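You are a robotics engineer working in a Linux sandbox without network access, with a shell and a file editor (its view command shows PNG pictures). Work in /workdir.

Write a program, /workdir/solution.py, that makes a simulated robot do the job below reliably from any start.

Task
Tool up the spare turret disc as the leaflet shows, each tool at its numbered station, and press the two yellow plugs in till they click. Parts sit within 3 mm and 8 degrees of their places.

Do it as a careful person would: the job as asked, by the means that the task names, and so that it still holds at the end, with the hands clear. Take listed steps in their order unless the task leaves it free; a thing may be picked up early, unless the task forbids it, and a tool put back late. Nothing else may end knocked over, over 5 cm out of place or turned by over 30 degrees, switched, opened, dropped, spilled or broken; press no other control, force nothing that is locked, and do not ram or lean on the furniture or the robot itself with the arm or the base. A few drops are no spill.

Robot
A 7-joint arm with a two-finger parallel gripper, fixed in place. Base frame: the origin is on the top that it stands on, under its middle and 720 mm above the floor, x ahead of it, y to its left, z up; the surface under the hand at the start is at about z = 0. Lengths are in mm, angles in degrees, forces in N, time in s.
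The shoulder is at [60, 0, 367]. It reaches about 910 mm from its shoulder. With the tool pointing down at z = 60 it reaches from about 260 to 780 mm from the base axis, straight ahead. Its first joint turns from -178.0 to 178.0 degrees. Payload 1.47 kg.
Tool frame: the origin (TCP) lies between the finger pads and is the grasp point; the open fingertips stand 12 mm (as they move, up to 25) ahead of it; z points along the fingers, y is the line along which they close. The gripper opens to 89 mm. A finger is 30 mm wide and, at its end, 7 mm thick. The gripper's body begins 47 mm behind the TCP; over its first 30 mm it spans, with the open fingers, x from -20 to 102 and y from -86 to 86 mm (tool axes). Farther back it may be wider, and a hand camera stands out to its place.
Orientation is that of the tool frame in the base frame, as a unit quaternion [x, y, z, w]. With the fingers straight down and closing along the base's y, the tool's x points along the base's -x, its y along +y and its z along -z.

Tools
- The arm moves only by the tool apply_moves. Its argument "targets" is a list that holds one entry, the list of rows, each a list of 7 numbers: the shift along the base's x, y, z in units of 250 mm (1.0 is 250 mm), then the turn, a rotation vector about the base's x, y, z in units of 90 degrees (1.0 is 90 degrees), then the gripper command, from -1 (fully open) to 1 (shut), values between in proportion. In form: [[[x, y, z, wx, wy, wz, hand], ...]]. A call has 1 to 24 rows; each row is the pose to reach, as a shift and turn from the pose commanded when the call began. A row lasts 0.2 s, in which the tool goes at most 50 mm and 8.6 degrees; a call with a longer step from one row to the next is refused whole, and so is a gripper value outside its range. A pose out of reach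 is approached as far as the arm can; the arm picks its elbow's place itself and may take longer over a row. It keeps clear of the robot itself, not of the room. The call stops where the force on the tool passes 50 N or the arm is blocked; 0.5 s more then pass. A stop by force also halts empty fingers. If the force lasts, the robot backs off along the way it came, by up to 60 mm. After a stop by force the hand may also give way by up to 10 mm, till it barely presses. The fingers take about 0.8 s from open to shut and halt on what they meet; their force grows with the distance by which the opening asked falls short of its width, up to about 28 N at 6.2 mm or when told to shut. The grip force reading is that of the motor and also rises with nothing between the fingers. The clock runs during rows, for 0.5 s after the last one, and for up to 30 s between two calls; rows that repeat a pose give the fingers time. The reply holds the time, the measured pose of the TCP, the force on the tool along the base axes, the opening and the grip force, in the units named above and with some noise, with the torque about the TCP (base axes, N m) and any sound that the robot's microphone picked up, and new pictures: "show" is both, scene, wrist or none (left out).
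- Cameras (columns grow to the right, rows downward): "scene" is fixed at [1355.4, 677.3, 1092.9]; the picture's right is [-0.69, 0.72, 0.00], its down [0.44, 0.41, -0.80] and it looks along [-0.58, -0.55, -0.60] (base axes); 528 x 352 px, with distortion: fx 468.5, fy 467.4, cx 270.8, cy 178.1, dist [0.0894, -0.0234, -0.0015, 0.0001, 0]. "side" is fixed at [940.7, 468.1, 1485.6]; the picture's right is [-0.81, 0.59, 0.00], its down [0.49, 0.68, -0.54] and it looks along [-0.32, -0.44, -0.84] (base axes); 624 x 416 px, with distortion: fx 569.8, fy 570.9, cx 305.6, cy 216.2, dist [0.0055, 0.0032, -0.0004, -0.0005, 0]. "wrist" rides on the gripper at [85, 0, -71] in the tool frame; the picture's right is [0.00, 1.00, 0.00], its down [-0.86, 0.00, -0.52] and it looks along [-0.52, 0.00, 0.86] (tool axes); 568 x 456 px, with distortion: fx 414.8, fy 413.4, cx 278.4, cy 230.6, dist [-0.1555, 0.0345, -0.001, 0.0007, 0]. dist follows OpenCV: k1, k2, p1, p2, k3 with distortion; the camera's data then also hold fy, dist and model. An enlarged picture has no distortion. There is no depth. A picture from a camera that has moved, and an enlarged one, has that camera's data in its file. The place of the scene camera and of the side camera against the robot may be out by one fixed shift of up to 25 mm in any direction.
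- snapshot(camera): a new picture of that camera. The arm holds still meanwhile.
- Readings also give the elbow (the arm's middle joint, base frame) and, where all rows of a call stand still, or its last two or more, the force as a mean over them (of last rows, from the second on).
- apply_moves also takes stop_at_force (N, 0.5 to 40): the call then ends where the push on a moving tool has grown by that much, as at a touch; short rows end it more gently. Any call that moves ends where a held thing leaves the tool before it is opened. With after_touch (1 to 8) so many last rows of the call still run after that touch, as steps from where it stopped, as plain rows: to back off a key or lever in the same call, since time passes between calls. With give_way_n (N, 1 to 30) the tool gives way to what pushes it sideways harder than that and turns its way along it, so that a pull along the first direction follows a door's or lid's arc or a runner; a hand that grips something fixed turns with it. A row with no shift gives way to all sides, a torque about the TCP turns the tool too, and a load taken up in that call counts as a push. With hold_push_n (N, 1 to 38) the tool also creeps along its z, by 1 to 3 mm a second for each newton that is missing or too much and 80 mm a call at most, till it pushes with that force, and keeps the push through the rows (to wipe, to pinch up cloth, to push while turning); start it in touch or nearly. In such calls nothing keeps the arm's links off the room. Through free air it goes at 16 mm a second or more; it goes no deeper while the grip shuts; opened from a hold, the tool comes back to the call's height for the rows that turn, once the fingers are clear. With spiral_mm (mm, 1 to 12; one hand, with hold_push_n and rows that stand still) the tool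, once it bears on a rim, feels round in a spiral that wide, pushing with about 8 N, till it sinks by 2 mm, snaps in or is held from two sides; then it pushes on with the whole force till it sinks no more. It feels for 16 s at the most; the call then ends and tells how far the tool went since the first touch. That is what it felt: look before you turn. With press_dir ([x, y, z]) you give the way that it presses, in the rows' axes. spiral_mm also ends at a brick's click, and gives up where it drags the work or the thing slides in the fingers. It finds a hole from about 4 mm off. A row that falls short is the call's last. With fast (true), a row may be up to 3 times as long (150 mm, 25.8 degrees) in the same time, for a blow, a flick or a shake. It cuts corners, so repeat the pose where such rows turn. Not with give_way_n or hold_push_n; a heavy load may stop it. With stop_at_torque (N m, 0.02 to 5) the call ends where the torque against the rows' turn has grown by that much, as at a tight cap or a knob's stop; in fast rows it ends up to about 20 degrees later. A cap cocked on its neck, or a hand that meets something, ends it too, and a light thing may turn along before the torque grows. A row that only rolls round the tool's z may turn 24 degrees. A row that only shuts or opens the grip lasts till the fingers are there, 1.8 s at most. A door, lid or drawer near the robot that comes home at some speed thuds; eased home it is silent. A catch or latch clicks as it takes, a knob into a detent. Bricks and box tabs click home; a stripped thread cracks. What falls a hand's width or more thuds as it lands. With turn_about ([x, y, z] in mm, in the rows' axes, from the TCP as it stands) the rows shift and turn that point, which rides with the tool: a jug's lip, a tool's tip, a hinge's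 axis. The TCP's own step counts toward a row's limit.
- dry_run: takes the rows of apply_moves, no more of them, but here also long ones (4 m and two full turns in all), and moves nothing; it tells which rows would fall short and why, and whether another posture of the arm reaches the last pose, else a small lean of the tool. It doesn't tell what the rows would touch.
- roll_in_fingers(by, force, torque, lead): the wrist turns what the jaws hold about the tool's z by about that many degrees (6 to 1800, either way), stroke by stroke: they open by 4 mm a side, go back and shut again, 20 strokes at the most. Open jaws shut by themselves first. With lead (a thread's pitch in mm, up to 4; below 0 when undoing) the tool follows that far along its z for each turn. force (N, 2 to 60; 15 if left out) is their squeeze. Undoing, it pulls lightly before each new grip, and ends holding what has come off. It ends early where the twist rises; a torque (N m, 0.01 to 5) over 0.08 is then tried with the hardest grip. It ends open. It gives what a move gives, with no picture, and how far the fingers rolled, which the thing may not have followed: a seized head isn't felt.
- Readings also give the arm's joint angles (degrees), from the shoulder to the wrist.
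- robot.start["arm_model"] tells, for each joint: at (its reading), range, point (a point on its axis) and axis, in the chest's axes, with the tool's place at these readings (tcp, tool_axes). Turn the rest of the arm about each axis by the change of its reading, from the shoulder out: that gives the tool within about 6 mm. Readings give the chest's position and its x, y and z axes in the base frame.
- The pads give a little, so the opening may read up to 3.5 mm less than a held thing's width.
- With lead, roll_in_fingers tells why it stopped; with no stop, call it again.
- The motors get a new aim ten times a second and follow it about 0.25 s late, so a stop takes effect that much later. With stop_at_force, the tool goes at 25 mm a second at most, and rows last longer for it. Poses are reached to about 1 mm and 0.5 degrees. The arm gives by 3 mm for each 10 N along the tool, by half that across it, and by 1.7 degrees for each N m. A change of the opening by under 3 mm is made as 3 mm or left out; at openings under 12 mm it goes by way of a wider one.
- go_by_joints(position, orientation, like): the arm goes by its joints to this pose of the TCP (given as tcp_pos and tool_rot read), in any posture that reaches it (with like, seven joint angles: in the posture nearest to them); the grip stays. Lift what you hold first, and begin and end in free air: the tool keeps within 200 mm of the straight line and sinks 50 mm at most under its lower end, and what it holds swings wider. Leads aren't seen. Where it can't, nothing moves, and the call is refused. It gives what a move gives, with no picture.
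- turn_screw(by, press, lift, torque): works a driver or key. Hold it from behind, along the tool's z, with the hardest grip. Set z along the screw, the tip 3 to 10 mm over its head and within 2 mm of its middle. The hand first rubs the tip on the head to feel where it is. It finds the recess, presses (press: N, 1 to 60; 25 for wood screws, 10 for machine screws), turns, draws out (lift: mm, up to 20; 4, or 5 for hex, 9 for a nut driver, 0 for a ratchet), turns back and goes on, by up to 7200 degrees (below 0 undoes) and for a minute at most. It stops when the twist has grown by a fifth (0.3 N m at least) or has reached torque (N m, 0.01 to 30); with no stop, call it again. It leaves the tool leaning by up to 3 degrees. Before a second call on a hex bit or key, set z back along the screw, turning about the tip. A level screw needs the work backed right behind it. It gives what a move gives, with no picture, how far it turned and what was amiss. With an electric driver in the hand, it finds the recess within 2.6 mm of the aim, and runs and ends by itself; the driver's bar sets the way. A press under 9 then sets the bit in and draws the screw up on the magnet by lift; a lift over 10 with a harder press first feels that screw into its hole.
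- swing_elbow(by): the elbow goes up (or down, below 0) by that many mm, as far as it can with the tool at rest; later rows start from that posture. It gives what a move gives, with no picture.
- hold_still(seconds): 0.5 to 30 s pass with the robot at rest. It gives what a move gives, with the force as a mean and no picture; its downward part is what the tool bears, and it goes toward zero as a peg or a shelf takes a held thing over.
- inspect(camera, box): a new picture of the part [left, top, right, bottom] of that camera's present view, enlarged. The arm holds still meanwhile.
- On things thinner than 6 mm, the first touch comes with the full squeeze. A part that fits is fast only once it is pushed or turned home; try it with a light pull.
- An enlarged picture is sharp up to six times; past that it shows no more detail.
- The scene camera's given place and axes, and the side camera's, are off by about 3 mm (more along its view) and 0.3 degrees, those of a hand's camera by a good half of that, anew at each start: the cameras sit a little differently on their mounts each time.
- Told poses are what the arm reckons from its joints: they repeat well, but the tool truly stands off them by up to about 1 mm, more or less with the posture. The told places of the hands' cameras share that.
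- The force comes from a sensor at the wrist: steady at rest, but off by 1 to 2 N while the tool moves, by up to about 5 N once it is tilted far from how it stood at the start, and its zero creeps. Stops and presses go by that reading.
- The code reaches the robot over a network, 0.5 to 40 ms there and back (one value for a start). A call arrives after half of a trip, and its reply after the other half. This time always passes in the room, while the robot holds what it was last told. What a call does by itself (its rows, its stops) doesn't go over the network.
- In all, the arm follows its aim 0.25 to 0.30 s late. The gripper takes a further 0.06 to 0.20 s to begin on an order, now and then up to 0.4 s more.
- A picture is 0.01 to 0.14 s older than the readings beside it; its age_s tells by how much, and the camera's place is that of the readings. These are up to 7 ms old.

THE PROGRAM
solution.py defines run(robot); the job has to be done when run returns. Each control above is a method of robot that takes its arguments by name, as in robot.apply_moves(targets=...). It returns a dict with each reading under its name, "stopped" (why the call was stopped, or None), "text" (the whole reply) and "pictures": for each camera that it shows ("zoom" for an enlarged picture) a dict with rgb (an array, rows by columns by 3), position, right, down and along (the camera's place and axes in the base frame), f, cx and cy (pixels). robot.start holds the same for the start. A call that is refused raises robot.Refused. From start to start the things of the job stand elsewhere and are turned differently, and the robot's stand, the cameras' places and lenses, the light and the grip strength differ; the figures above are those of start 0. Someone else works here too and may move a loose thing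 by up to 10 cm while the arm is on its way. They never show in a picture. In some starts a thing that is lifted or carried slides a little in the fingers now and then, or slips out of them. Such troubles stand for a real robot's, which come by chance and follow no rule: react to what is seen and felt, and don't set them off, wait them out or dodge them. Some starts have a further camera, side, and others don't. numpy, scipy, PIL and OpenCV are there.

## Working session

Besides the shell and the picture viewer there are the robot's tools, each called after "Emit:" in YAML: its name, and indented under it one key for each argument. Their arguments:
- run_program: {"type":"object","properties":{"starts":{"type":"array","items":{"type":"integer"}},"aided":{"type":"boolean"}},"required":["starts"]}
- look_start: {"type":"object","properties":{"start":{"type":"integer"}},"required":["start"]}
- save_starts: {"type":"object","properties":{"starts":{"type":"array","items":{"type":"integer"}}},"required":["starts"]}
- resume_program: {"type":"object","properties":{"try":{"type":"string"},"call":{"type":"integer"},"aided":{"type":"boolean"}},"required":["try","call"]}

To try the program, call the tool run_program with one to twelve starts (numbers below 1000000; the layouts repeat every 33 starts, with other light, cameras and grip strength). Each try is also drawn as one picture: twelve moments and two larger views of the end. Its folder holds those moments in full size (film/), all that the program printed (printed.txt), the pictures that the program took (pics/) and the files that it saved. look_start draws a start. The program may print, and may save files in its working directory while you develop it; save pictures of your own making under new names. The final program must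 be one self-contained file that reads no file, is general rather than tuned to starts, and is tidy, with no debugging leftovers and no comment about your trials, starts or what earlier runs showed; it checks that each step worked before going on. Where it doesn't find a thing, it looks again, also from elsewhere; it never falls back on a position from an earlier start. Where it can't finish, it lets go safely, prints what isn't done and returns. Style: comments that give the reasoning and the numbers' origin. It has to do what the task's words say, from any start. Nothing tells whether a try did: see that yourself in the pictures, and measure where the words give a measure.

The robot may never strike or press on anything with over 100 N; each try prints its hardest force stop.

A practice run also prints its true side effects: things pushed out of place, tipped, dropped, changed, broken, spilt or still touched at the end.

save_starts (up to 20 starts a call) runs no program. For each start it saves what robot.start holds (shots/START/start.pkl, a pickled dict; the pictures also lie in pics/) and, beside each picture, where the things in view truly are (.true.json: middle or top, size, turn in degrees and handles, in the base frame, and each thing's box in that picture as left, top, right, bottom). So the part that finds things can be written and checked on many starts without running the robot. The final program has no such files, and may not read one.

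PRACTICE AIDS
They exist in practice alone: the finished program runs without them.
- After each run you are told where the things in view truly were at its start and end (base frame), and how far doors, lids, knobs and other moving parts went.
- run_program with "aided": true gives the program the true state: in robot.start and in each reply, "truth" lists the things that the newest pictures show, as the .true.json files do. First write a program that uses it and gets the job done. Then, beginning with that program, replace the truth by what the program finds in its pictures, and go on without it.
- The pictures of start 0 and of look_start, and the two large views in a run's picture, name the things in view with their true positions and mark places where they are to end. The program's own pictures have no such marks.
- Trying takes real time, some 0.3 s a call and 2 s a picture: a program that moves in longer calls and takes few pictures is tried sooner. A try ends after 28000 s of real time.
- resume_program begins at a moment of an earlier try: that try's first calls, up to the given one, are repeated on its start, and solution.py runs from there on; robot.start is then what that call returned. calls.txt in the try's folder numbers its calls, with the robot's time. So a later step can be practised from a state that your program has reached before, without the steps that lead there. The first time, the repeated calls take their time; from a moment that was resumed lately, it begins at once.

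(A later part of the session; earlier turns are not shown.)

```bash
cd /workdir && grep -v " kept " runs/014_start0/log.txt | cut -c1-170 | sed -n '8,215p'
```

```text
 31   44.6     survey EXTRA spot drill [424.5 -215.8 12.1] T95 (311.42 0.22 0.06)
 31   44.6     survey EXTRA spot drill [428.4 -284.4 7.6] T92 (403.99 0.47 0.05)
 31   44.6 ==== plug at station 4
 35   80.2     close plug [ 684 -290   39] e[0.1 1.6 1.2] T0/0 dy0 (1030.53 0.88 0.62)
 35   80.2 direct 1.57
 35   80.2 grasp 18 [0.0 0.0 46.2] lean 0.00 0.00 gap 36.00 36.00 short 0.00 [-25 64 -0 61 -0 55 -4] [-63 16 -0 146 -0 17 -3]
 37   86.6 hover [0.3 -1.0 0.0] 0.76 0.95 612.32 yellow[684.0, -290.0, 39.0] y180 T0
 39   91.8 gap 17.90 [0.6 -0.0 -0.2]
 44   98.2 held [-0.5 -0.1 1.1] [0.0 -0.2 -0.0] 0.67 (0.60 497.82)
 44   98.2 held [-0.3 -0.1 0.8] [0.0 -0.2 -0.0] 0.68 (0.60 500.36)
 44   98.2 hole [0.7 0.8 -0.0] 0.53 (0.94 21956.55)
 46   99.3 held [-0.1 0.0 0.2] [0.0 0.2 -0.0] 0.64 (0.48 466.58)
 46   99.3 held [0.2 -0.0 0.0] [0.0 1.0 -0.0] 0.63 (0.48 467.83)
 46   99.3 hole [0.7 0.1 -0.0] 0.41 (0.94 19166.75)
 47  100.3 aim [0.9 -0.3] short 0.00
 48  101.7 left 11.61 yellow[236.0, -342.0, 77.0] y140 T0
 49  104.6   .. the tool went since the first touch: [-0.4, 1.2, -7.2] stopped in row 8: it sank and bears again, or is held from two sides; the commanded pose is now the
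 49  104.6 left after spiral 4.41
 50  106.2   .. heard: snap stopped in row 1: the force on the tool changed by as much as was asked; the commanded pose now lies on the row's line, as far along as the to
 50  106.2 left after push -3.49 1
 53  108.9 after True 0.90 525.06 yellow[236.0, -344.0, 53.0] y140 T0
 53  108.9 ==== plug at station 8
 57  114.7     close plug [ 618 -290   39] e[-0.1 0.5 -0.1] T0/0 dy0 (1078.42 0.90 0.71)
 57  114.7 direct 1.49
 57  114.7 grasp 18 [0.0 0.0 46.2] lean 0.00 0.00 gap 36.00 36.00 short 0.00 [-27 51 -0 86 -0 43 -2] [-35 15 -0 149 -0 16 -6]
 59  119.2 hover [-0.1 0.2 0.0] 0.74 0.97 625.40 yellow[618.0, -290.0, 39.0] y180 T0
 61  124.1 gap 17.60 [-0.2 -0.0 -0.0]
 66  129.7 held [-0.0 -0.0 3.4] [-0.0 -0.5 -0.0] 0.68 (0.57 504.39)
 66  129.7 held [0.2 -0.0 3.8] [-0.0 1.5 -0.0] 0.71 (0.57 514.81)
 66  129.7 hole [-0.3 -0.6 -0.0] 0.48 (0.85 23353.38)
 68  130.8 held [-0.0 0.0 0.1] [-0.0 0.2 -0.0] 0.70 (0.47 465.39)
 68  130.8 held [0.2 0.0 0.1] [-0.0 1.1 0.0] 0.68 (0.46 468.11)
 68  130.8 hole [-0.4 -0.6 -0.0] 0.45 (0.84 19862.82)
 69  131.9 aim [0.7 -0.2] short 0.00
 70  133.4 left 5.77 yellow[363.0, -216.0, 77.0] y177 T0
 71  134.7   .. heard: snap
 71  134.7 left after push -3.93 2
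 74  137.9 after True 0.97 492.76 yellow[364.0, -217.0, 53.0] y177 T0
 74  137.9 ==== square holder at station 2
 78  143.3     close square holder [ 676 -399   33] e[1.2 0.5 0.3] T0/0 dy1 (3726.11 0.83 0.39)
 78  143.3 direct 1.58
 78  143.3 grasp 36 [-10.2 -0.0 56.3] lean 7.50 7.50 gap 54.00 54.00 short 1.23 [-34 65 1 64 2 44 163] [-50 8 -0 159 -2 20 -4]
 81  150.9 hover [-0.3 0.1 0.0] 0.41 0.87 2450.68 square[676.0, -399.0, 33.0] y-19 T0
 83  156.1 gap 35.80 [-0.8 0.0 -0.5]
 89  165.1 held [-0.6 0.0 2.3] [0.1 0.9 -0.0] 0.54 (0.86 659.79)
 89  165.1 held [-0.5 0.0 2.3] [0.1 0.9 -0.0] 0.53 (0.86 660.88)
 89  165.1 hole [0.7 -0.9 -0.0] 0.53 (0.91 16243.57)
 91  166.2 held [0.0 -0.0 0.0] [0.0 0.1 0.0] 0.56 (0.86 744.88)
 91  166.2 held [1.7 -0.1 10.2] [0.1 16.3 -0.1] 0.28 (0.84 659.61)
 91  166.2 hole [0.5 -0.4 -0.0] 0.54 (0.87 15424.33)
 92  167.3 aim [0.3 0.7] short 0.29
 93  168.6 left 27.22 square[227.0, -208.0, 93.0] y135 T0
 94  172.5   .. the tool went since the first touch: [-1.6, 1.6, -27.8] stopped in row 8: it sank and bears again, or is held from two sides; the commanded pose is now th
 94  172.5 left after spiral -0.95
 97  175.2 after True 0.92 1870.33 square[226.0, -206.0, 53.0] y135 T0
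 97  175.2 ==== square holder at station 6
101  181.9     close square holder [ 567 -336   33] e[-0.4 1.2 -0.1] T0/0 dy-0 (3564.95 0.76 0.52)
101  181.9 direct 0.64
101  181.9 grasp 36 [-3.0 0.0 56.5] lean 0.00 0.00 gap 54.00 54.00 short 0.00 [-35 50 -0 89 -0 41 -122] [-48 26 -0 132 -0 23 -4]
104  190.5 hover [-0.1 -0.1 0.0] 0.56 0.80 2129.12 square[567.0, -336.0, 33.0] y87 T0
106  195.4 gap 35.80 [0.1 -0.0 0.9]
111  203.3 held [-0.4 -0.0 0.4] [0.0 1.1 0.0] 0.55 (0.88 1573.85)
111  203.3 held [-0.7 0.0 0.6] [0.0 1.0 -0.0] 0.57 (0.87 1566.15)
111  203.3 hole [-0.3 -0.1 -0.0] 0.61 (0.96 17989.54)
113  204.4 held [0.0 0.0 0.1] [0.0 0.1 -0.0] 0.56 (0.92 1505.53)
113  204.4 held [-0.0 0.0 0.1] [0.0 0.1 -0.0] 0.57 (0.92 1504.31)
113  204.4 hole [-0.4 0.5 -0.0] 0.46 (0.91 17316.62)
114  205.5 aim [-0.8 -0.1] short 0.00
115  207.6 left -0.54 square[374.0, -354.0, 93.0] y-45 T1
118  211.1 after True 0.88 1827.63 square[374.0, -354.0, 53.0] y-45 T0
118  211.1 ==== round holder at station 5
122  216.8     close round holder [432 -53  32] e[-0.1 0.3 0.5] T0/0 dy0 (2906.45 0.78 0.66)
122  216.8 direct 0.67
122  216.8 grasp 40 [0.0 0.0 55.3] lean 0.00 0.00 gap 58.00 58.00 short 0.05 [-8 21 -0 147 -0 12 -3] [-57 24 -0 135 -0 21 33]
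124  221.6 hover [-0.4 -0.0 0.0] 0.74 0.72 1745.48 round [432.0, -53.0, 32.0] y12 T0
126  226.6 gap 40.00 [0.8 -0.0 -1.1]
131  233.2 held [-0.8 -0.0 2.0] [-0.1 0.2 0.0] 0.76 (0.82 1623.15)
131  233.2 held [-0.9 -0.0 2.1] [-0.1 0.2 -0.0] 0.75 (0.83 1619.98)
131  233.2 hole [0.5 1.1 -0.0] 0.56 (0.99 16141.32)
133  234.3 held [-0.1 0.0 0.0] [-0.0 -0.0 0.0] 0.74 (0.85 1592.17)
133  234.3 held [-0.0 0.0 0.0] [-0.0 -0.0 0.0] 0.76 (0.85 1592.81)
133  234.3 hole [0.4 1.2 -0.0] 0.50 (0.93 13723.05)
134  235.4 aim [0.2 0.2] short 0.00
135  237.9 left -0.52 round [300.0, -368.0, 92.0] y-73 T0
138  240.6 after True 0.82 1463.34 round [300.0, -370.0, 52.0] y-72 T0
138  240.6 ==== round holder at station 1
142  246.3     close round holder [ 397 -495   32] e[0.5 1.0 0.2] T0/0 dy0 (2861.17 0.79 0.73)
142  246.3 direct 0.78
142  246.3 grasp 40 [2.0 0.0 55.3] lean 0.00 0.00 gap 58.00 58.00 short 0.05 [-56 48 -0 94 -0 38 4] [-38 9 -0 161 -0 9 -8]
144  250.3 hover [-0.2 -0.0 0.0] 0.74 0.76 1750.62 round [397.0, -495.0, 32.0] y-135 T0
146  255.3 gap 40.00 [-0.0 0.0 -0.0]
151  261.3 held [0.2 -0.0 0.0] [-0.1 0.3 0.0] 0.69 (0.89 1205.31)
151  261.3 held [-1.1 -0.0 2.5] [-0.0 1.8 0.0] 0.42 (0.89 1230.01)
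151  261.3 hole [0.1 -0.7 -0.0] 0.47 (0.73 18918.02)
153  262.4 held [0.2 -0.0 -0.1] [-0.0 0.1 0.0] 0.78 (0.89 1221.29)
153  262.4 held [3.3 -0.1 2.7] [0.1 7.3 -0.0] 0.34 (0.87 1231.15)
153  262.4 hole [-0.1 -0.6 -0.0] 0.48 (0.73 16330.04)
154  263.5 aim [-0.0 0.7] short 0.25
155  265.5 left -0.21 round [300.0, -191.0, 93.0] y-104 T0
158  268.0 after True 0.91 1454.46 round [300.0, -190.0, 52.0] y-104 T0
158  268.0 ==== round holder at station 7
162  273.1     close round holder [ 754 -137   32] e[-0.0 0.9 0.5] T0/0 dy0 (2442.66 0.73 0.75)
162  273.1 direct 0.80
162  273.1 grasp 40 [0.9 0.0 58.0] lean 7.50 7.50 gap 58.00 58.00 short 0.00 [-11 64 -0 65 -0 43 1] [-32 22 -7 141 -9 11 45]
164  275.8 hover [-0.2 0.1 0.0] 0.77 0.66 1695.30 round [754.0, -137.0, 32.0] y8 T0
166  281.2 gap 40.00 [0.1 0.0 -0.5]
171  287.5 held [-0.2 0.0 0.8] [0.0 0.5 0.0] 0.73 (0.84 1429.33)
171  287.5 held [-0.2 0.0 0.9] [0.0 0.5 0.0] 0.73 (0.84 1447.81)
171  287.5 hole [-0.3 -0.1 -0.0] 0.55 (0.76 15329.10)
173  288.6 held [-0.0 0.0 -0.0] [-0.0 -0.0 0.0] 0.74 (0.86 1386.65)
173  288.6 held [0.1 0.0 -0.0] [-0.0 0.0 0.0] 0.73 (0.86 1388.27)
173  288.6 hole [-0.3 0.1 -0.0] 0.53 (0.76 14137.55)
174  289.6 aim [-0.1 -0.6] short 0.00
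175  292.0 left -0.45 round [390.0, -279.0, 93.0] y-54 T0
178  294.7 after True 0.87 1409.61 round [390.0, -280.0, 52.0] y-54 T0
178  294.7 ==== round holder at station 3
182  299.8     close round holder [ 432 -191   35] e[-0.4 0.3 0.6] T37/37 dy0 (1773.59 0.67 0.69)
182  299.8 direct 2.73
182  299.8 grasp 40 [2.1 0.0 72.5] lean 7.27 30.00 gap 50.00 58.00 short 0.00 [-23 28 -2 128 -4 31 -21] [-43 14 -6 147 -41 41 153]
184  309.4 hover [-0.2 -0.1 0.0] 0.97 0.84 1258.97 round [432.0, -191.0, 35.0] y-13 T37
186  314.9 gap 39.00 [-0.6 0.0 0.5]
192  324.3 held [0.3 0.0 1.1] [0.0 1.5 0.0] 0.71 (0.85 1305.60)
192  324.3 held [2.1 -0.0 -1.4] [-0.0 -2.0 -0.0] 0.47 (0.84 1300.27)
192  324.3 hole [0.7 0.1 -0.0] 0.62 (0.99 10289.23)
194  325.4 held [-0.0 0.0 0.1] [0.0 0.1 -0.0] 0.72 (0.87 1315.60)
194  325.4 held [-0.0 0.0 0.1] [0.0 0.1 -0.0] 0.72 (0.87 1315.66)
194  325.4 hole [0.8 0.1 -0.0] 0.69 (0.97 10329.01)
195  326.4 aim [-0.4 0.9] short 0.00
196  328.8 left -0.43 round [211.0, -280.0, 92.0] y-179 T0
199  331.5 after True 0.85 1207.07 round [210.0, -280.0, 52.0] y-179 T0
199  331.5 ==== sleeve at station 5
203  337.6     close sleeve [ 294 -125   19] e[-0.0 0.9 -0.3] T0/0 dy0 (1504.14 0.91 0.49)
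203  337.6 direct 2.20
203  337.6 grasp 28 [0.0 0.0 46.5] lean 0.00 0.00 gap 46.00 46.00 short 5.77 [-28 14 -0 168 -0 -2 55] [-57 18 -0 135 -0 27 3]
205  343.0 hover [0.5 -0.1 0.0] 0.61 0.94 817.16 brass [294.0, -125.0, 19.0] y72 T0
207  347.9 gap 27.50 [-0.2 -0.0 -0.2]
211  352.8 held [-0.3 0.0 0.1] [-0.1 0.2 -0.0] 0.77 (0.91 794.05)
211  352.8 held [-0.1 0.0 -0.1] [-0.1 0.2 -0.0] 0.76 (0.91 797.69)
211  352.8 hole [0.5 0.8 -0.0] 0.73 (0.90 1294.90)
213  353.9 held [0.2 -0.0 -0.1] [-0.0 0.1 0.0] 0.77 (0.89 724.16)
213  353.9 held [0.3 -0.0 -0.3] [-0.0 0.1 -0.0] 0.76 (0.89 731.64)
213  353.9 hole [0.2 0.6 -0.0] 0.76 (0.86 1109.66)
214  355.1 aim [-0.1 -0.1] short 6.00
215  356.6 left 6.07 brass [300.0, -369.0, 113.0] y95 T0 round [300.0, -370.0, 52.0] y-72 T0
218  359.4 after False 0.87 389.50 brass [300.0, -370.0, 77.0] y96 T0 round [300.0, -370.0, 52.0] y-72 T0
222  364.6 claimed sleeve at station 5
222  364.6     close sleeve [ 300 -370   77] e[-0.3 0.9 -0.0] T0/0 dy0 0
222  364.6     close round holder [ 300 -370   52] e[-0.3 0.9 -0.0] T0/0 dy0 0
222  364.6 ==== sleeve at station 1
226  374.5     close sleeve [-109 -479   19] e[0.5 0.6 -0.3] T0/0 dy0 (1580.40 0.91 0.46)
226  374.5 direct 2.01
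226  374.5 grasp 28 [0.0 0.0 46.5] lean 0.00 0.00 gap 46.00 46.00 short 5.77 [-109 37 -0 119 -0 25 -4] [-38 -0 0 163 -0 18 22]
228  378.5 hover [0.2 0.2 0.0] 0.64 0.90 816.75 brass [-109.0, -479.0, 19.0] y75 T0
230  383.6 gap 28.20 [-0.1 -0.0 -0.5]
231  385.2   .. stopped in row 4: the held thing left the tool; the commanded pose is now the measured one
231  385.2 TROUBLE the sleeve slipped out of the fingers
236  391.8     close sleeve [-115 -449   13] e[1.1 1.0 -0.0] T80/81 dy0 (1456.18 0.92 0.47)
236  391.8 ==== sleeve at station 1
240  398.9     close sleeve [ 235 -453   19] e[0.9 1.1 -1.2] T0/0 dy0 (1592.57 0.92 0.52)
240  398.9 direct 2.00
240  398.9 grasp 28 [0.0 -0.0 46.5] lean 0.00 0.00 gap 46.00 46.00 short 5.77 [-69 34 -0 124 -0 22 6] [-38 -0 0 163 -0 18 22]
242  405.6 hover [-1.2 0.2 0.0] 0.61 0.93 815.99 brass [235.0, -453.0, 19.0] y148 T0
244  410.6 gap 27.20 [0.5 0.0 -0.4]
249  416.3 held [0.6 -0.0 -0.7] [0.1 0.2 0.0] 0.73 (0.93 744.24)
249  416.3 held [0.6 -0.0 -0.7] [0.1 0.2 -0.0] 0.73 (0.93 748.14)
249  416.3 hole [0.3 0.0 -0.0] 0.72 (0.91 975.00)
251  417.4 held [0.0 -0.0 -0.0] [0.0 0.1 0.0] 0.68 (0.94 705.83)
251  417.4 held [0.1 -0.0 -0.1] [0.0 0.0 -0.0] 0.70 (0.94 705.24)
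251  417.4 hole [0.2 0.3 -0.0] 0.76 (0.91 861.93)
252  418.5 aim [-0.4 0.7] short 6.89
253  420.1 left 6.95 round [300.0, -190.0, 52.0] y-104 T0 brass [299.0, -190.0, 113.0] y163 T0
256  422.8 after False 0.84 391.46 round [300.0, -190.0, 52.0] y-104 T0 brass [300.0, -189.0, 77.0] y166 T0
260  427.9 claimed sleeve at station 1
260  427.9     close round holder [ 300 -190   52] e[-0.7 0.9 -0.0] T0/0 dy0 0
260  427.9     close sleeve [ 300 -189   77] e[-0.7 -0.1 -0.0] T0/0 dy0 0
260  427.9     close EXTRA countersink [270.4 -206.8 73.4] T67 (605.02 0.37 0.05)
260  427.9     close EXTRA countersink [291.2 -244.2 60.5] T87 (587.65 0.32 0.14)
260  427.9 ==== sleeve at station 7
264  440.6     close sleeve [-154 -392   19] e[1.5 0.6 -0.7] T0/0 dy0 (1604.97 0.92 0.49)
268  449.9     close round holder [ 390 -280   52] e[-0.5 1.1 -0.0] T0/0 dy0 0
268  449.9     close EXTRA spot drill [442.0 -282.9 6.7] T88 (496.68 0.35 0.01)
268  449.9     close EXTRA spot drill [385.0 -317.5 59.8] T92 (415.33 0.32 0.10)
268  449.9 direct inf
268  449.9 by way of the table inf inf
268  449.9 by way of the table inf inf
268  449.9 by way of the table inf inf
268  449.9 direct inf
268  449.9 by way of the table inf inf
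268  449.9 by way of the table inf inf
268  449.9 by way of the table inf inf
268  449.9 direct inf
268  449.9 by way of the table inf inf
268  449.9 by way of the table inf inf
268  449.9 by way of the table inf inf
268  449.9 direct inf
268  449.9 by way of the table inf inf
268  449.9 by way of the table inf inf
268  449.9 by way of the table inf inf
268  449.9 ==== sleeve at station 7
272  466.7     close sleeve [-154 -392   19] e[1.2 0.1 -0.1] T0/0 dy0 (1619.72 0.92 0.48)
272  466.7 direct 1.85
272  466.7 grasp 28 [0.0 0.0 46.5] lean 0.00 0.00 gap 46.00 46.00 short 5.77 [-118 30 -0 132 -0 18 2] [-40 17 -0 137 -0 26 5]
274  471.5 hover [-0.1 0.2 0.0] 0.54 0.90 816.21 brass [-154.0, -392.0, 19.0] y-99 T0
276  476.4 gap 27.50 [0.0 -0.0 -0.1]
280  482.9 held [-0.1 -0.0 0.4] [0.1 -0.0 -0.0] 0.73 (0.80 725.49)
280  482.9 held [-0.0 -0.0 0.3] [0.1 0.0 -0.0] 0.74 (0.80 726.59)
280  482.9 hole [-0.3 -0.7 -0.0] 0.75 (0.87 1250.85)
282  484.0 held [0.2 -0.0 -0.1] [0.1 0.2 -0.0] 0.73 (0.85 671.36)
```

```bash
cd /workdir && ls && wc -l src/*.py
```

```text
both.sh
build.sh
dev_measure.py
devlib.py
lg.py
montage.py
pics
runs
shots
show.py
solution.py
src
start0
sub.py
t1.py
t2.py
t3.py
v
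   326 src/10_geom.py
   168 src/20_models.py
   310 src/30_vision.py
   207 src/35_scene.py
   178 src/40_arm.py
   205 src/50_plan.py
   443 src/60_job.py
    76 src/90_dev.py
    21 src/collect1.py
    47 src/explore_lib.py
  1981 total
```

```bash
cd /workdir && cat src/60_job.py
```

```text
# ------------------------------------------------------------------- the job

@dataclass(frozen=True)
class Seat:
    """A part's place: the height of its foot when home, and that of the mouth of the hole that it goes in."""
    kind: Kind
    station: int
    foot: float
    mouth: float
    socket: "Seat" = None  # the seat of the part that has that hole; None for the disc itself

    @property
    def depth(self):
        return self.mouth - self.foot

    def __str__(self):
        return f"{self.kind.name} at station {self.station}"


def leaflet_steps():
    """The seats in the leaflet's order; the tool list tells which tool goes where."""
    tools = {5: COUNTERSINK, 1: SPOT_DRILL, 7: TAP, 3: TWIST_DRILL}  # the short ones first
    plugs = [Seat(PLUG, k, 36, DISC_TOP) for k in (4, 8)]
    squares = [Seat(SQUARE, k, 20, DISC_TOP) for k in (2, 6)]
    rounds = [Seat(ROUND, k, 20, DISC_TOP) for k in tools]
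    sleeves = [Seat(SLEEVE, holder.station, 58, 84, holder) for holder in rounds]
    return plugs + squares + rounds + sleeves + [Seat(tools[s.station], s.station, 56, 96, s) for s in sleeves]


SEATS = leaflet_steps()


class Job:
    def __init__(self, robot):
        self.arm, self.scene = Arm(robot), Scene()
        self.random = np.random.default_rng(0)
        self.surveys = 0
        self.setbacks = []  # where parts were when an attempt on them failed
        self.pressed = set()  # the seats whose plugs have clicked

    def space(self, but=None):
        return Space(self.arm.kinematics, self.scene.bodies(but))

    def go(self, tool, joints=None):
        self.arm.travel(tool, self.arm.kinematics.solve(tool[None], joints)[0][0], self.space())

    # Looking

    def survey(self):
        """Pictures of the whole bench from two arcs high above it, from other places each time."""
        shift = wrap(self.surveys * 137.5) / 12
        self.surveys += 1
        self.arm.opening = OPEN
        inner = [(way, 400, 600, 15) for way in (-135, -90, -45, 0, 45)]
        outer = [(way, 600, 560, 28) for way in range(50, -131, -30)]
        pictures = []
        for way, radius, height, pitch in inner[1:] + outer + inner[:1]:
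            R = hand_rot(way + shift, pitch)
            eye = self.arm.kinematics.shoulder * [1, 1, 0] + turn(Z, way + shift) @ (radius, 0, height)
            self.go(pose(eye - R @ CAMERA_MOUNT[:3, 3], R))
            pictures.append(self.arm.look())
        return pictures

    def study_disc(self, height):
        """Pictures of the disc from three sides."""
        self.arm.opening = OPEN
        above, pictures = self.scene.disc.pose[:3, 3] + height * Z, []
        for side in (-120, 0, 120):
            self.go(pose(above, hand_rot(heading(above - self.arm.kinematics.shoulder) + side)))
            pictures.append(self.arm.look())
        return pictures

    def get_bearings(self):
        """Finds the fixtures, the disc's numbers, the camera's true seat and the parts."""
        scene, pictures = self.scene, []
        self.arm.rise(100)
        for _ in range(3):
            pictures += self.survey()
            if scene.find_fixtures(pictures):
                break
        if not scene.disc:
            raise Trouble("the turret disc was not found")
        close = self.study_disc(250)
        disc = seat_camera(pictures[::2] + close, scene.disc, lambda: scene.windows(close, scene.disc))
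        note("disc z", disc.pose[2, 3]) #dev
        scene.disc, lead = read_numbers(Body(DISC, raised(disc.pose, -disc.pose[2, 3])), close)
        note("disc", scene.disc.pose[:3, 3], heading(scene.disc.pose[:3, 0]), lead, self.arm.camera.seat[:3, 3]) #dev
        if lead < 0.1:  # a clear reading leads by about 0.3
            scene.disc, _ = read_numbers(scene.disc, self.study_disc(200))
        scene.refit_fixtures(pictures + close)
        scene.find_parts(pictures + close, scene.cells(4))
        keep(self, "survey", pictures + close, scene.disc.middle) #dev
        report(self, "survey") #dev

    def look_closely(self, about):
        self.arm.opening = OPEN
        pictures = []
        for tool, joints in self.space().viewpoints(about, self.arm.joints, self.random):
            self.go(tool, joints)
            pictures.append(self.arm.look())
        keep(self, "close", pictures, about) #dev
        if pictures:
            self.scene.revise(pictures, about, 110)
        self.claim_seats()
        report(self, "close", about, 60) #dev

    def search(self):
        """Forgets the loose parts and looks for them afresh."""
        pictures = self.survey()
        self.scene.loose = []
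        keep(self, "search", pictures, self.scene.disc.middle) #dev
        self.scene.find_parts(pictures, self.scene.cells(4))
        report(self, "search") #dev

    def setbacks_at(self, part):
        return sum(norm((spot - part.middle)[:2]) < 40 for spot in self.setbacks)

    def find(self, kind):
        """The handiest loose part of a kind, just seen from close by; None if there is none."""
        def awkwardness(part):
            crowd = sum(norm(other.middle - part.middle) < 80 for other in self.scene.loose)
            return 3 * self.setbacks_at(part) + (part.pose[2, 2] < 0.9) + crowd + 10 * max(0.5 - part.agreement, 0)

        def candidates():
            return [body for body in self.scene.loose if body.shape is kind]

        for _ in range(6):
            if not candidates():
                break
            about = min(candidates(), key=awkwardness).middle
            self.look_closely(about)
            for part in candidates():
                if norm(part.middle - about) < 40:
                    return part
        return None

    # Keeping track of the seats

    def home(self, seat):
        """The seat's part as it is to be: square holders with the tip outward."""
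        T = self.scene.disc.pose @ pose(on_disc(seat.station), turn(Z, 45 * (seat.station - 1)))
        if seat.socket:
            T[:2, 3] = self.scene.seated[seat.socket].pose[:2, 3]
        T[2, 3] = seat.foot
        return Body(seat.kind, T)

    def is_due(self, seat):
        return seat not in self.scene.seated and (not seat.socket or seat.socket in self.scene.seated)

    def claim_seats(self):
        """Counts as seated the loose parts that are seen to be home, within the task's 3 mm and 8 degrees."""
        for seat in SEATS:
            if self.is_due(seat) and (seat.kind is not PLUG or seat in self.pressed):
                home = self.home(seat)
                for part in [body for body in self.scene.loose if body.shape is seat.kind]:
                    axes = [2] if seat.kind.turned else [0, 2]
                    if norm(part.middle - home.middle) < 2.8 and angle_between(part.pose.T[axes, :3], home.pose.T[axes, :3]).max() < 6:
                        self.scene.loose.remove(part)
                        self.scene.seated[seat] = home
                        note("claimed", seat) #dev
                        break

    def doubt(self, seat):
        """Takes a seat's part and those in it for loose, till a close look has shown where they are."""
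        about = self.scene.seated[seat].middle
        for other in SEATS[SEATS.index(seat):]:
            if other.station == seat.station and other in self.scene.seated:
                self.scene.loose.append(self.scene.seated.pop(other))
        self.look_closely(about)

    def check_seats(self):
        """Looks at the whole disc once more, for a part may have been disturbed since it was seated."""
        pictures = self.study_disc(290)
        keep(self, "final", pictures, self.scene.disc.middle) #dev
        for seat in SEATS:
            part = self.scene.seated.get(seat)
            if part:
                agreement, _ = agreement_of(part, self.scene.windows(pictures, part))
                note("final", seat, agreement, truth_near(part.pose)) #dev
                if agreement < 0.15:
                    self.doubt(seat)

    # Planning

    def seat_site(self, seat, space):
        return Site(space, self.home(seat), seat.depth - 12)  # a part is let go only when 12 mm of it are in the hole

    def whim(self, part):
        return lambda count: 0.3 * self.setbacks_at(part) * self.random.random(count)

    def table_sites(self, kind, space):
        """For each of a few free spots: the sites of a part standing there, or lying there in several ways."""
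        for spot in space.free_spots(self.scene.table, self.scene.disc.middle):
            poses = [pose(spot, turn(Z, yaw) @ rest) @ pose(-kind.middle) for rest in kind.rests
                     for yaw in range(0, 360, 360 if kind.turned and rest[2, 2] > 0.99 else 45) if rest[2, 2] > 0.99 or abs(rest[2, 2]) < 0.6]
            yield [Site(space, Body(kind, raised(T, -place(T, kind.corners)[:, 2].min()))) for T in poses]

    def plan(self, part, seat=None):
        """A transfer of the part to its seat or, failing that, to a spot where it can be taken better; and which it is.

        Without a seat, the part is only to be put out of the way.
        """
        space, whim = self.space(but=part), self.whim(part)
        start, end = Site(space, part), seat and self.seat_site(seat, space)
        best = direct = best_transfer(start, end, whim) if seat else Transfer(np.inf)
        least = direct.cost
        note("direct", direct.cost) #dev
        for sites in self.table_sites(part.shape, space):
            if least < (7 if best is direct else 10):
                break
            for between in sites:
                first = best_transfer(start, between, whim, min(least - 2, 9))
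                cost = first.cost + (min(best_transfer(between, end, whim).cost, 12) if seat and first.hold else 2)
                if cost < least:
                    best, least = first, cost
            note("by way of the table", best.cost, least) #dev
        return best, best is direct

    # Handling

    def pick(self, part, transfer):
        arm, reach, name = self.arm, transfer.start, part.shape.name
        grasp = inverse(reach.part.pose) @ reach.tool
        note("grasp", transfer.hold.width, grasp[:3, 3], "lean", angle_between(reach.tool[:3, 2], -Z), angle_between(transfer.end.tool[:3, 2], -Z), "gap", reach.gap, transfer.end.gap, "short", transfer.end.short, reach.joints, transfer.end.joints) #dev
        arm.opening = reach.gap
        self.go(raised(reach.tool, 80), reach.joints)
        # A last look, for the part may have been moved meanwhile.
        picture = arm.look()
        keep(self, "hover", [picture], part.middle) #dev
        windows, seen = self.scene.windows([picture], part), reach.part
        if windows:
            seen, matched, _ = fit_edges(seen, windows, (1.5, 1.5, 0, 0, 0, 2), (6, 4, 3, 2))
            agreement, area = agreement_of(seen, windows)
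            note("hover", seen.middle - part.middle, matched, agreement, area, truth_near(pose(part.middle))) #dev
            if area > 100 and agreement < 0.4 * part.agreement:
                raise Trouble(f"the {name} is no longer where it was")
        tool = seen.pose @ grasp
        arm.follow(np.array([raised(tool, 65), tool]), stop_at_force=7)
        if not arm.is_at(tool):
            raise Trouble(f"the hand met something on its way down to the {name}")
        off = place(inverse(arm.tool), tool[:3, 3]) * [1, 0, 1]
        arm.set_gap(0)
        note("gap", arm.gap, off) #dev
        if not -4 < arm.gap - transfer.hold.width < 2:  # the pads give a little
            arm.set_gap(reach.gap)
            raise Trouble(f"the fingers did not get hold of the {name}")
        self.scene.loose.remove(part)
        arm.held = Body(part.shape, pose(off) @ inverse(grasp))
        arm.rise(35)

    def see_held(self, picture):
        """Finds how the part really sits in the fingers.  It can slide and turn only in the plane of the pads."""
        arm, tool = self.arm, picture.hand.pose
        part = Body(arm.held.shape, tool @ arm.held.pose)
        windows = self.scene.windows([picture], part)
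        slack = np.kron(np.eye(2), tool[:3, :3]) * (2, 0.4, 2, 0.3, 3, 0.3)
        guesses = [part, Body(part.shape, climb(part.shape, part.pose[None].repeat(4, 0), windows, slack * [2, 0, 2, 0, 2, 0])[0])]
        fits = [fit_edges(guess, windows, slack, (10, 7, 5, 4, 3, 2))[:2] for guess in guesses]
        for f, m in fits: note("held", place(inverse(tool), f.middle) - arm.held.middle, rotation_vector((inverse(tool) @ f.pose @ inverse(arm.held.pose))[:3, :3]), m, agreement_of(f, windows)) #dev
        part, _ = fits[int(fits[1][1] > fits[0][1] + 0.08)]  # only a clearly better match shows that it has slid
        arm.held = Body(part.shape, inverse(tool) @ part.pose)
        return part

    def see_hole(self, seat, picture, part):
        """The middle of the seat's hole, as this picture shows it."""
        scene, mouth = self.scene, self.home(seat).pose[:3, 3]
        socket = scene.seated[seat.socket] if seat.socket else scene.disc
        windows = windows_on([picture], [*scene.bodies(but=socket), part], socket.middle, socket.shape.radius + 20)
        if windows:
            fitted, matched, _ = fit_edges(socket, windows, (0.8, 0.8, 0, 0, 0, 0.2), (5, 4, 3, 2))
            note("hole", place(fitted.pose @ inverse(socket.pose), mouth) - mouth, matched, agreement_of(fitted, windows)) #dev
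            mouth = place(fitted.pose @ inverse(socket.pose), mouth)
        return mouth[:2]

    def insert(self, seat, transfer):
        """Puts the held part into its hole and tells whether it was felt to go right home."""
        arm, reach = self.arm, transfer.end
        goal = reach.part.pose.copy()

        def left():
            return (arm.tool @ arm.held.pose)[2, 3] - seat.foot

        self.go(raised(goal, seat.depth + 25) @ inverse(arm.held.pose), reach.joints)
        for _ in range(3):
            for above in (10, 5):
                picture = arm.look()
                keep(self, "held", [picture], goal[:3, 3]) #dev
                goal[:2, 3] = self.see_hole(seat, picture, self.see_held(picture))
                arm.follow(raised(goal, seat.depth + above) @ inverse(arm.held.pose))
            # The part may sit otherwise than planned, and the hand have to stop elsewhere.
            site, tool = self.seat_site(seat, self.space()), goal @ inverse(arm.held.pose)
            short = site.shortfall(tool[None], transfer.hold, 5, 1, False)[0]
            note("aim", (arm.tool @ arm.held.pose - goal)[:2, 3], "short", short) #dev
            if short > site.may_drop + 4:
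                raise Trouble(f"the {seat.kind.name} has turned too far in the fingers")
            arm.sink(left() - (short or -3), 8)
            note("left", left(), truth_near(goal)) #dev
            if left() > seat.depth - 4:
                arm.stay(8, hold_push_n=10, spiral_mm=4, press_dir=[0, 0, -1])
                note("left after spiral", left()) #dev
            if left() < seat.depth - 4:
                break
            arm.rise(20)
        else:
            raise Trouble(f"the {seat.kind.name} did not find its hole")
        if seat.kind is PLUG and short < 1:
            # Push fits take up to 24 N, at which the arm gives by 7 mm.
            clicks = arm.clicks
            arm.sink(left() + 14, 30)
            note("left after push", left(), arm.clicks) #dev
            if arm.clicks > clicks or left() < 0.5:
                self.pressed.add(seat)
        elif left() > short + 2:
            arm.stay(8, hold_push_n=12, spiral_mm=2, press_dir=[0, 0, -1])
            note("left after push", left()) #dev
        return seat in self.pressed if seat.kind is PLUG else abs(left()) < 2.5 and short < 1

    def seat_part(self, seat, transfer):
        self.pressed.discard(seat)
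        felt_home = self.insert(seat, transfer)
        self.let_go(transfer.end.gap)
        part = self.scene.seated[seat] = self.home(seat)
        picture = self.arm.look()
        keep(self, "after", [picture], part.middle) #dev
        agreement, area = agreement_of(part, self.scene.windows([picture], part))
        note("after", felt_home, agreement, area, truth_near(part.pose)) #dev
        if not felt_home or agreement < 0.25:
            self.doubt(seat)

    def let_go(self, gap):
        self.arm.held = None
        self.arm.set_gap(gap)
        self.arm.follow(raised(self.arm.tool, 75), pace=0.5)

    def set_down(self, reach):
        arm = self.arm
        self.go(raised(reach.part.pose, 40) @ inverse(arm.held.pose), reach.joints)
        picture = arm.look()
        keep(self, "held", [picture], reach.part.middle) #dev
        self.see_held(picture)
        arm.follow(raised(reach.part.pose, 12) @ inverse(arm.held.pose))
        arm.sink(18, 4)
        self.scene.loose.append(Body(arm.held.shape, arm.tool @ arm.held.pose))
        self.let_go(reach.gap)

    def put_aside(self):
        """Sets the held part down on a free spot as it hangs, turned with the arm's first joint."""
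        arm = self.arm
        spot = next(self.space().free_spots(self.scene.table, self.scene.disc.middle))
        shoulder, T = arm.kinematics.shoulder, arm.tool @ arm.held.pose
        T = pose(spot, turn(Z, heading(spot - shoulder) - heading(T[:3, 3] - shoulder)) @ T[:3, :3]) @ pose(-arm.held.shape.middle)
        part = Body(arm.held.shape, raised(T, -place(T, arm.held.shape.corners)[:, 2].min()))
        self.set_down(Reach(part, None, None, min(arm.gap + 18, OPEN), 0))

    def clear_round(self, place, but):
        """Moves the loose part that is nearest to a place out of the way, and tells whether there was one."""
        near = [b for b in self.scene.loose if b is not but and norm((b.middle - place)[:2]) < 90]
        for other in sorted(near, key=lambda b: norm(b.middle - place)):
            transfer, _ = self.plan(other)
            if transfer.hold:
                self.pick(other, transfer)
                self.set_down(transfer.end)
                return True
        return False

    # The whole

    def attempt(self, seat, part):
        """One grasp toward getting this part into this seat."""
        home = self.home(seat)
        others = Relief([body for body in self.scene.loose if body is not part], 2)
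        if others.room(place(home.pose, seat.kind.shell)) < 0:
            self.look_closely(home.middle)
            self.clear_round(home.middle, None)
            return
        transfer, direct = self.plan(part, seat)
        if not transfer.hold:
            if not self.clear_round(part.middle, part):
                raise Trouble(f"the hand can't get at the {seat.kind.name}")
            return
        self.pick(part, transfer)
        if direct:
            self.seat_part(seat, transfer)
        else:
            self.set_down(transfer.end)

    def recover(self, trouble):
        """Gets the hand free and empty, and looks for a part that has fallen."""
        for _ in range(3):
            try:
                self.arm.rise(50)
                if self.arm.held:
                    self.put_aside()
                if trouble.fell_at is not None:
                    self.look_closely(trouble.fell_at * [1, 1, 0] + 30 * Z)
                return
            except Trouble as further:
                note("FURTHER TROUBLE", further) #dev
                trouble = further if further.fell_at is not None else trouble

    def fill(self, seat):
        searches = 0
        for _ in range(8):
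            if not self.is_due(seat):
                return
            note("====", seat) #dev
            part = None
            try:
                part = self.find(seat.kind)
                if part:
                    self.attempt(seat, part)
                elif searches < 2 and self.is_due(seat):
                    searches += 1
                    self.search()
                else:
                    return
            except Trouble as trouble:
                print(f"{seat}: {trouble}")
                note("TROUBLE", trouble) #dev
                self.setbacks += [part.middle] if part else []
                self.recover(trouble)

    def work(self):
        self.get_bearings()
        for _ in range(2):
            for seat in SEATS:
                self.fill(seat)
            self.check_seats()
            if len(self.scene.seated) == len(SEATS):
                break


def run(robot):
    job = Job(robot)
    try:
        job.work()
    except Trouble as trouble:
        print(f"Stopped: {trouble}")
        job.recover(trouble)
    missing = [str(seat) for seat in SEATS if seat not in job.scene.seated]
    print("Not done: " + ", ".join(missing) if missing else "The disc is tooled up.")
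```

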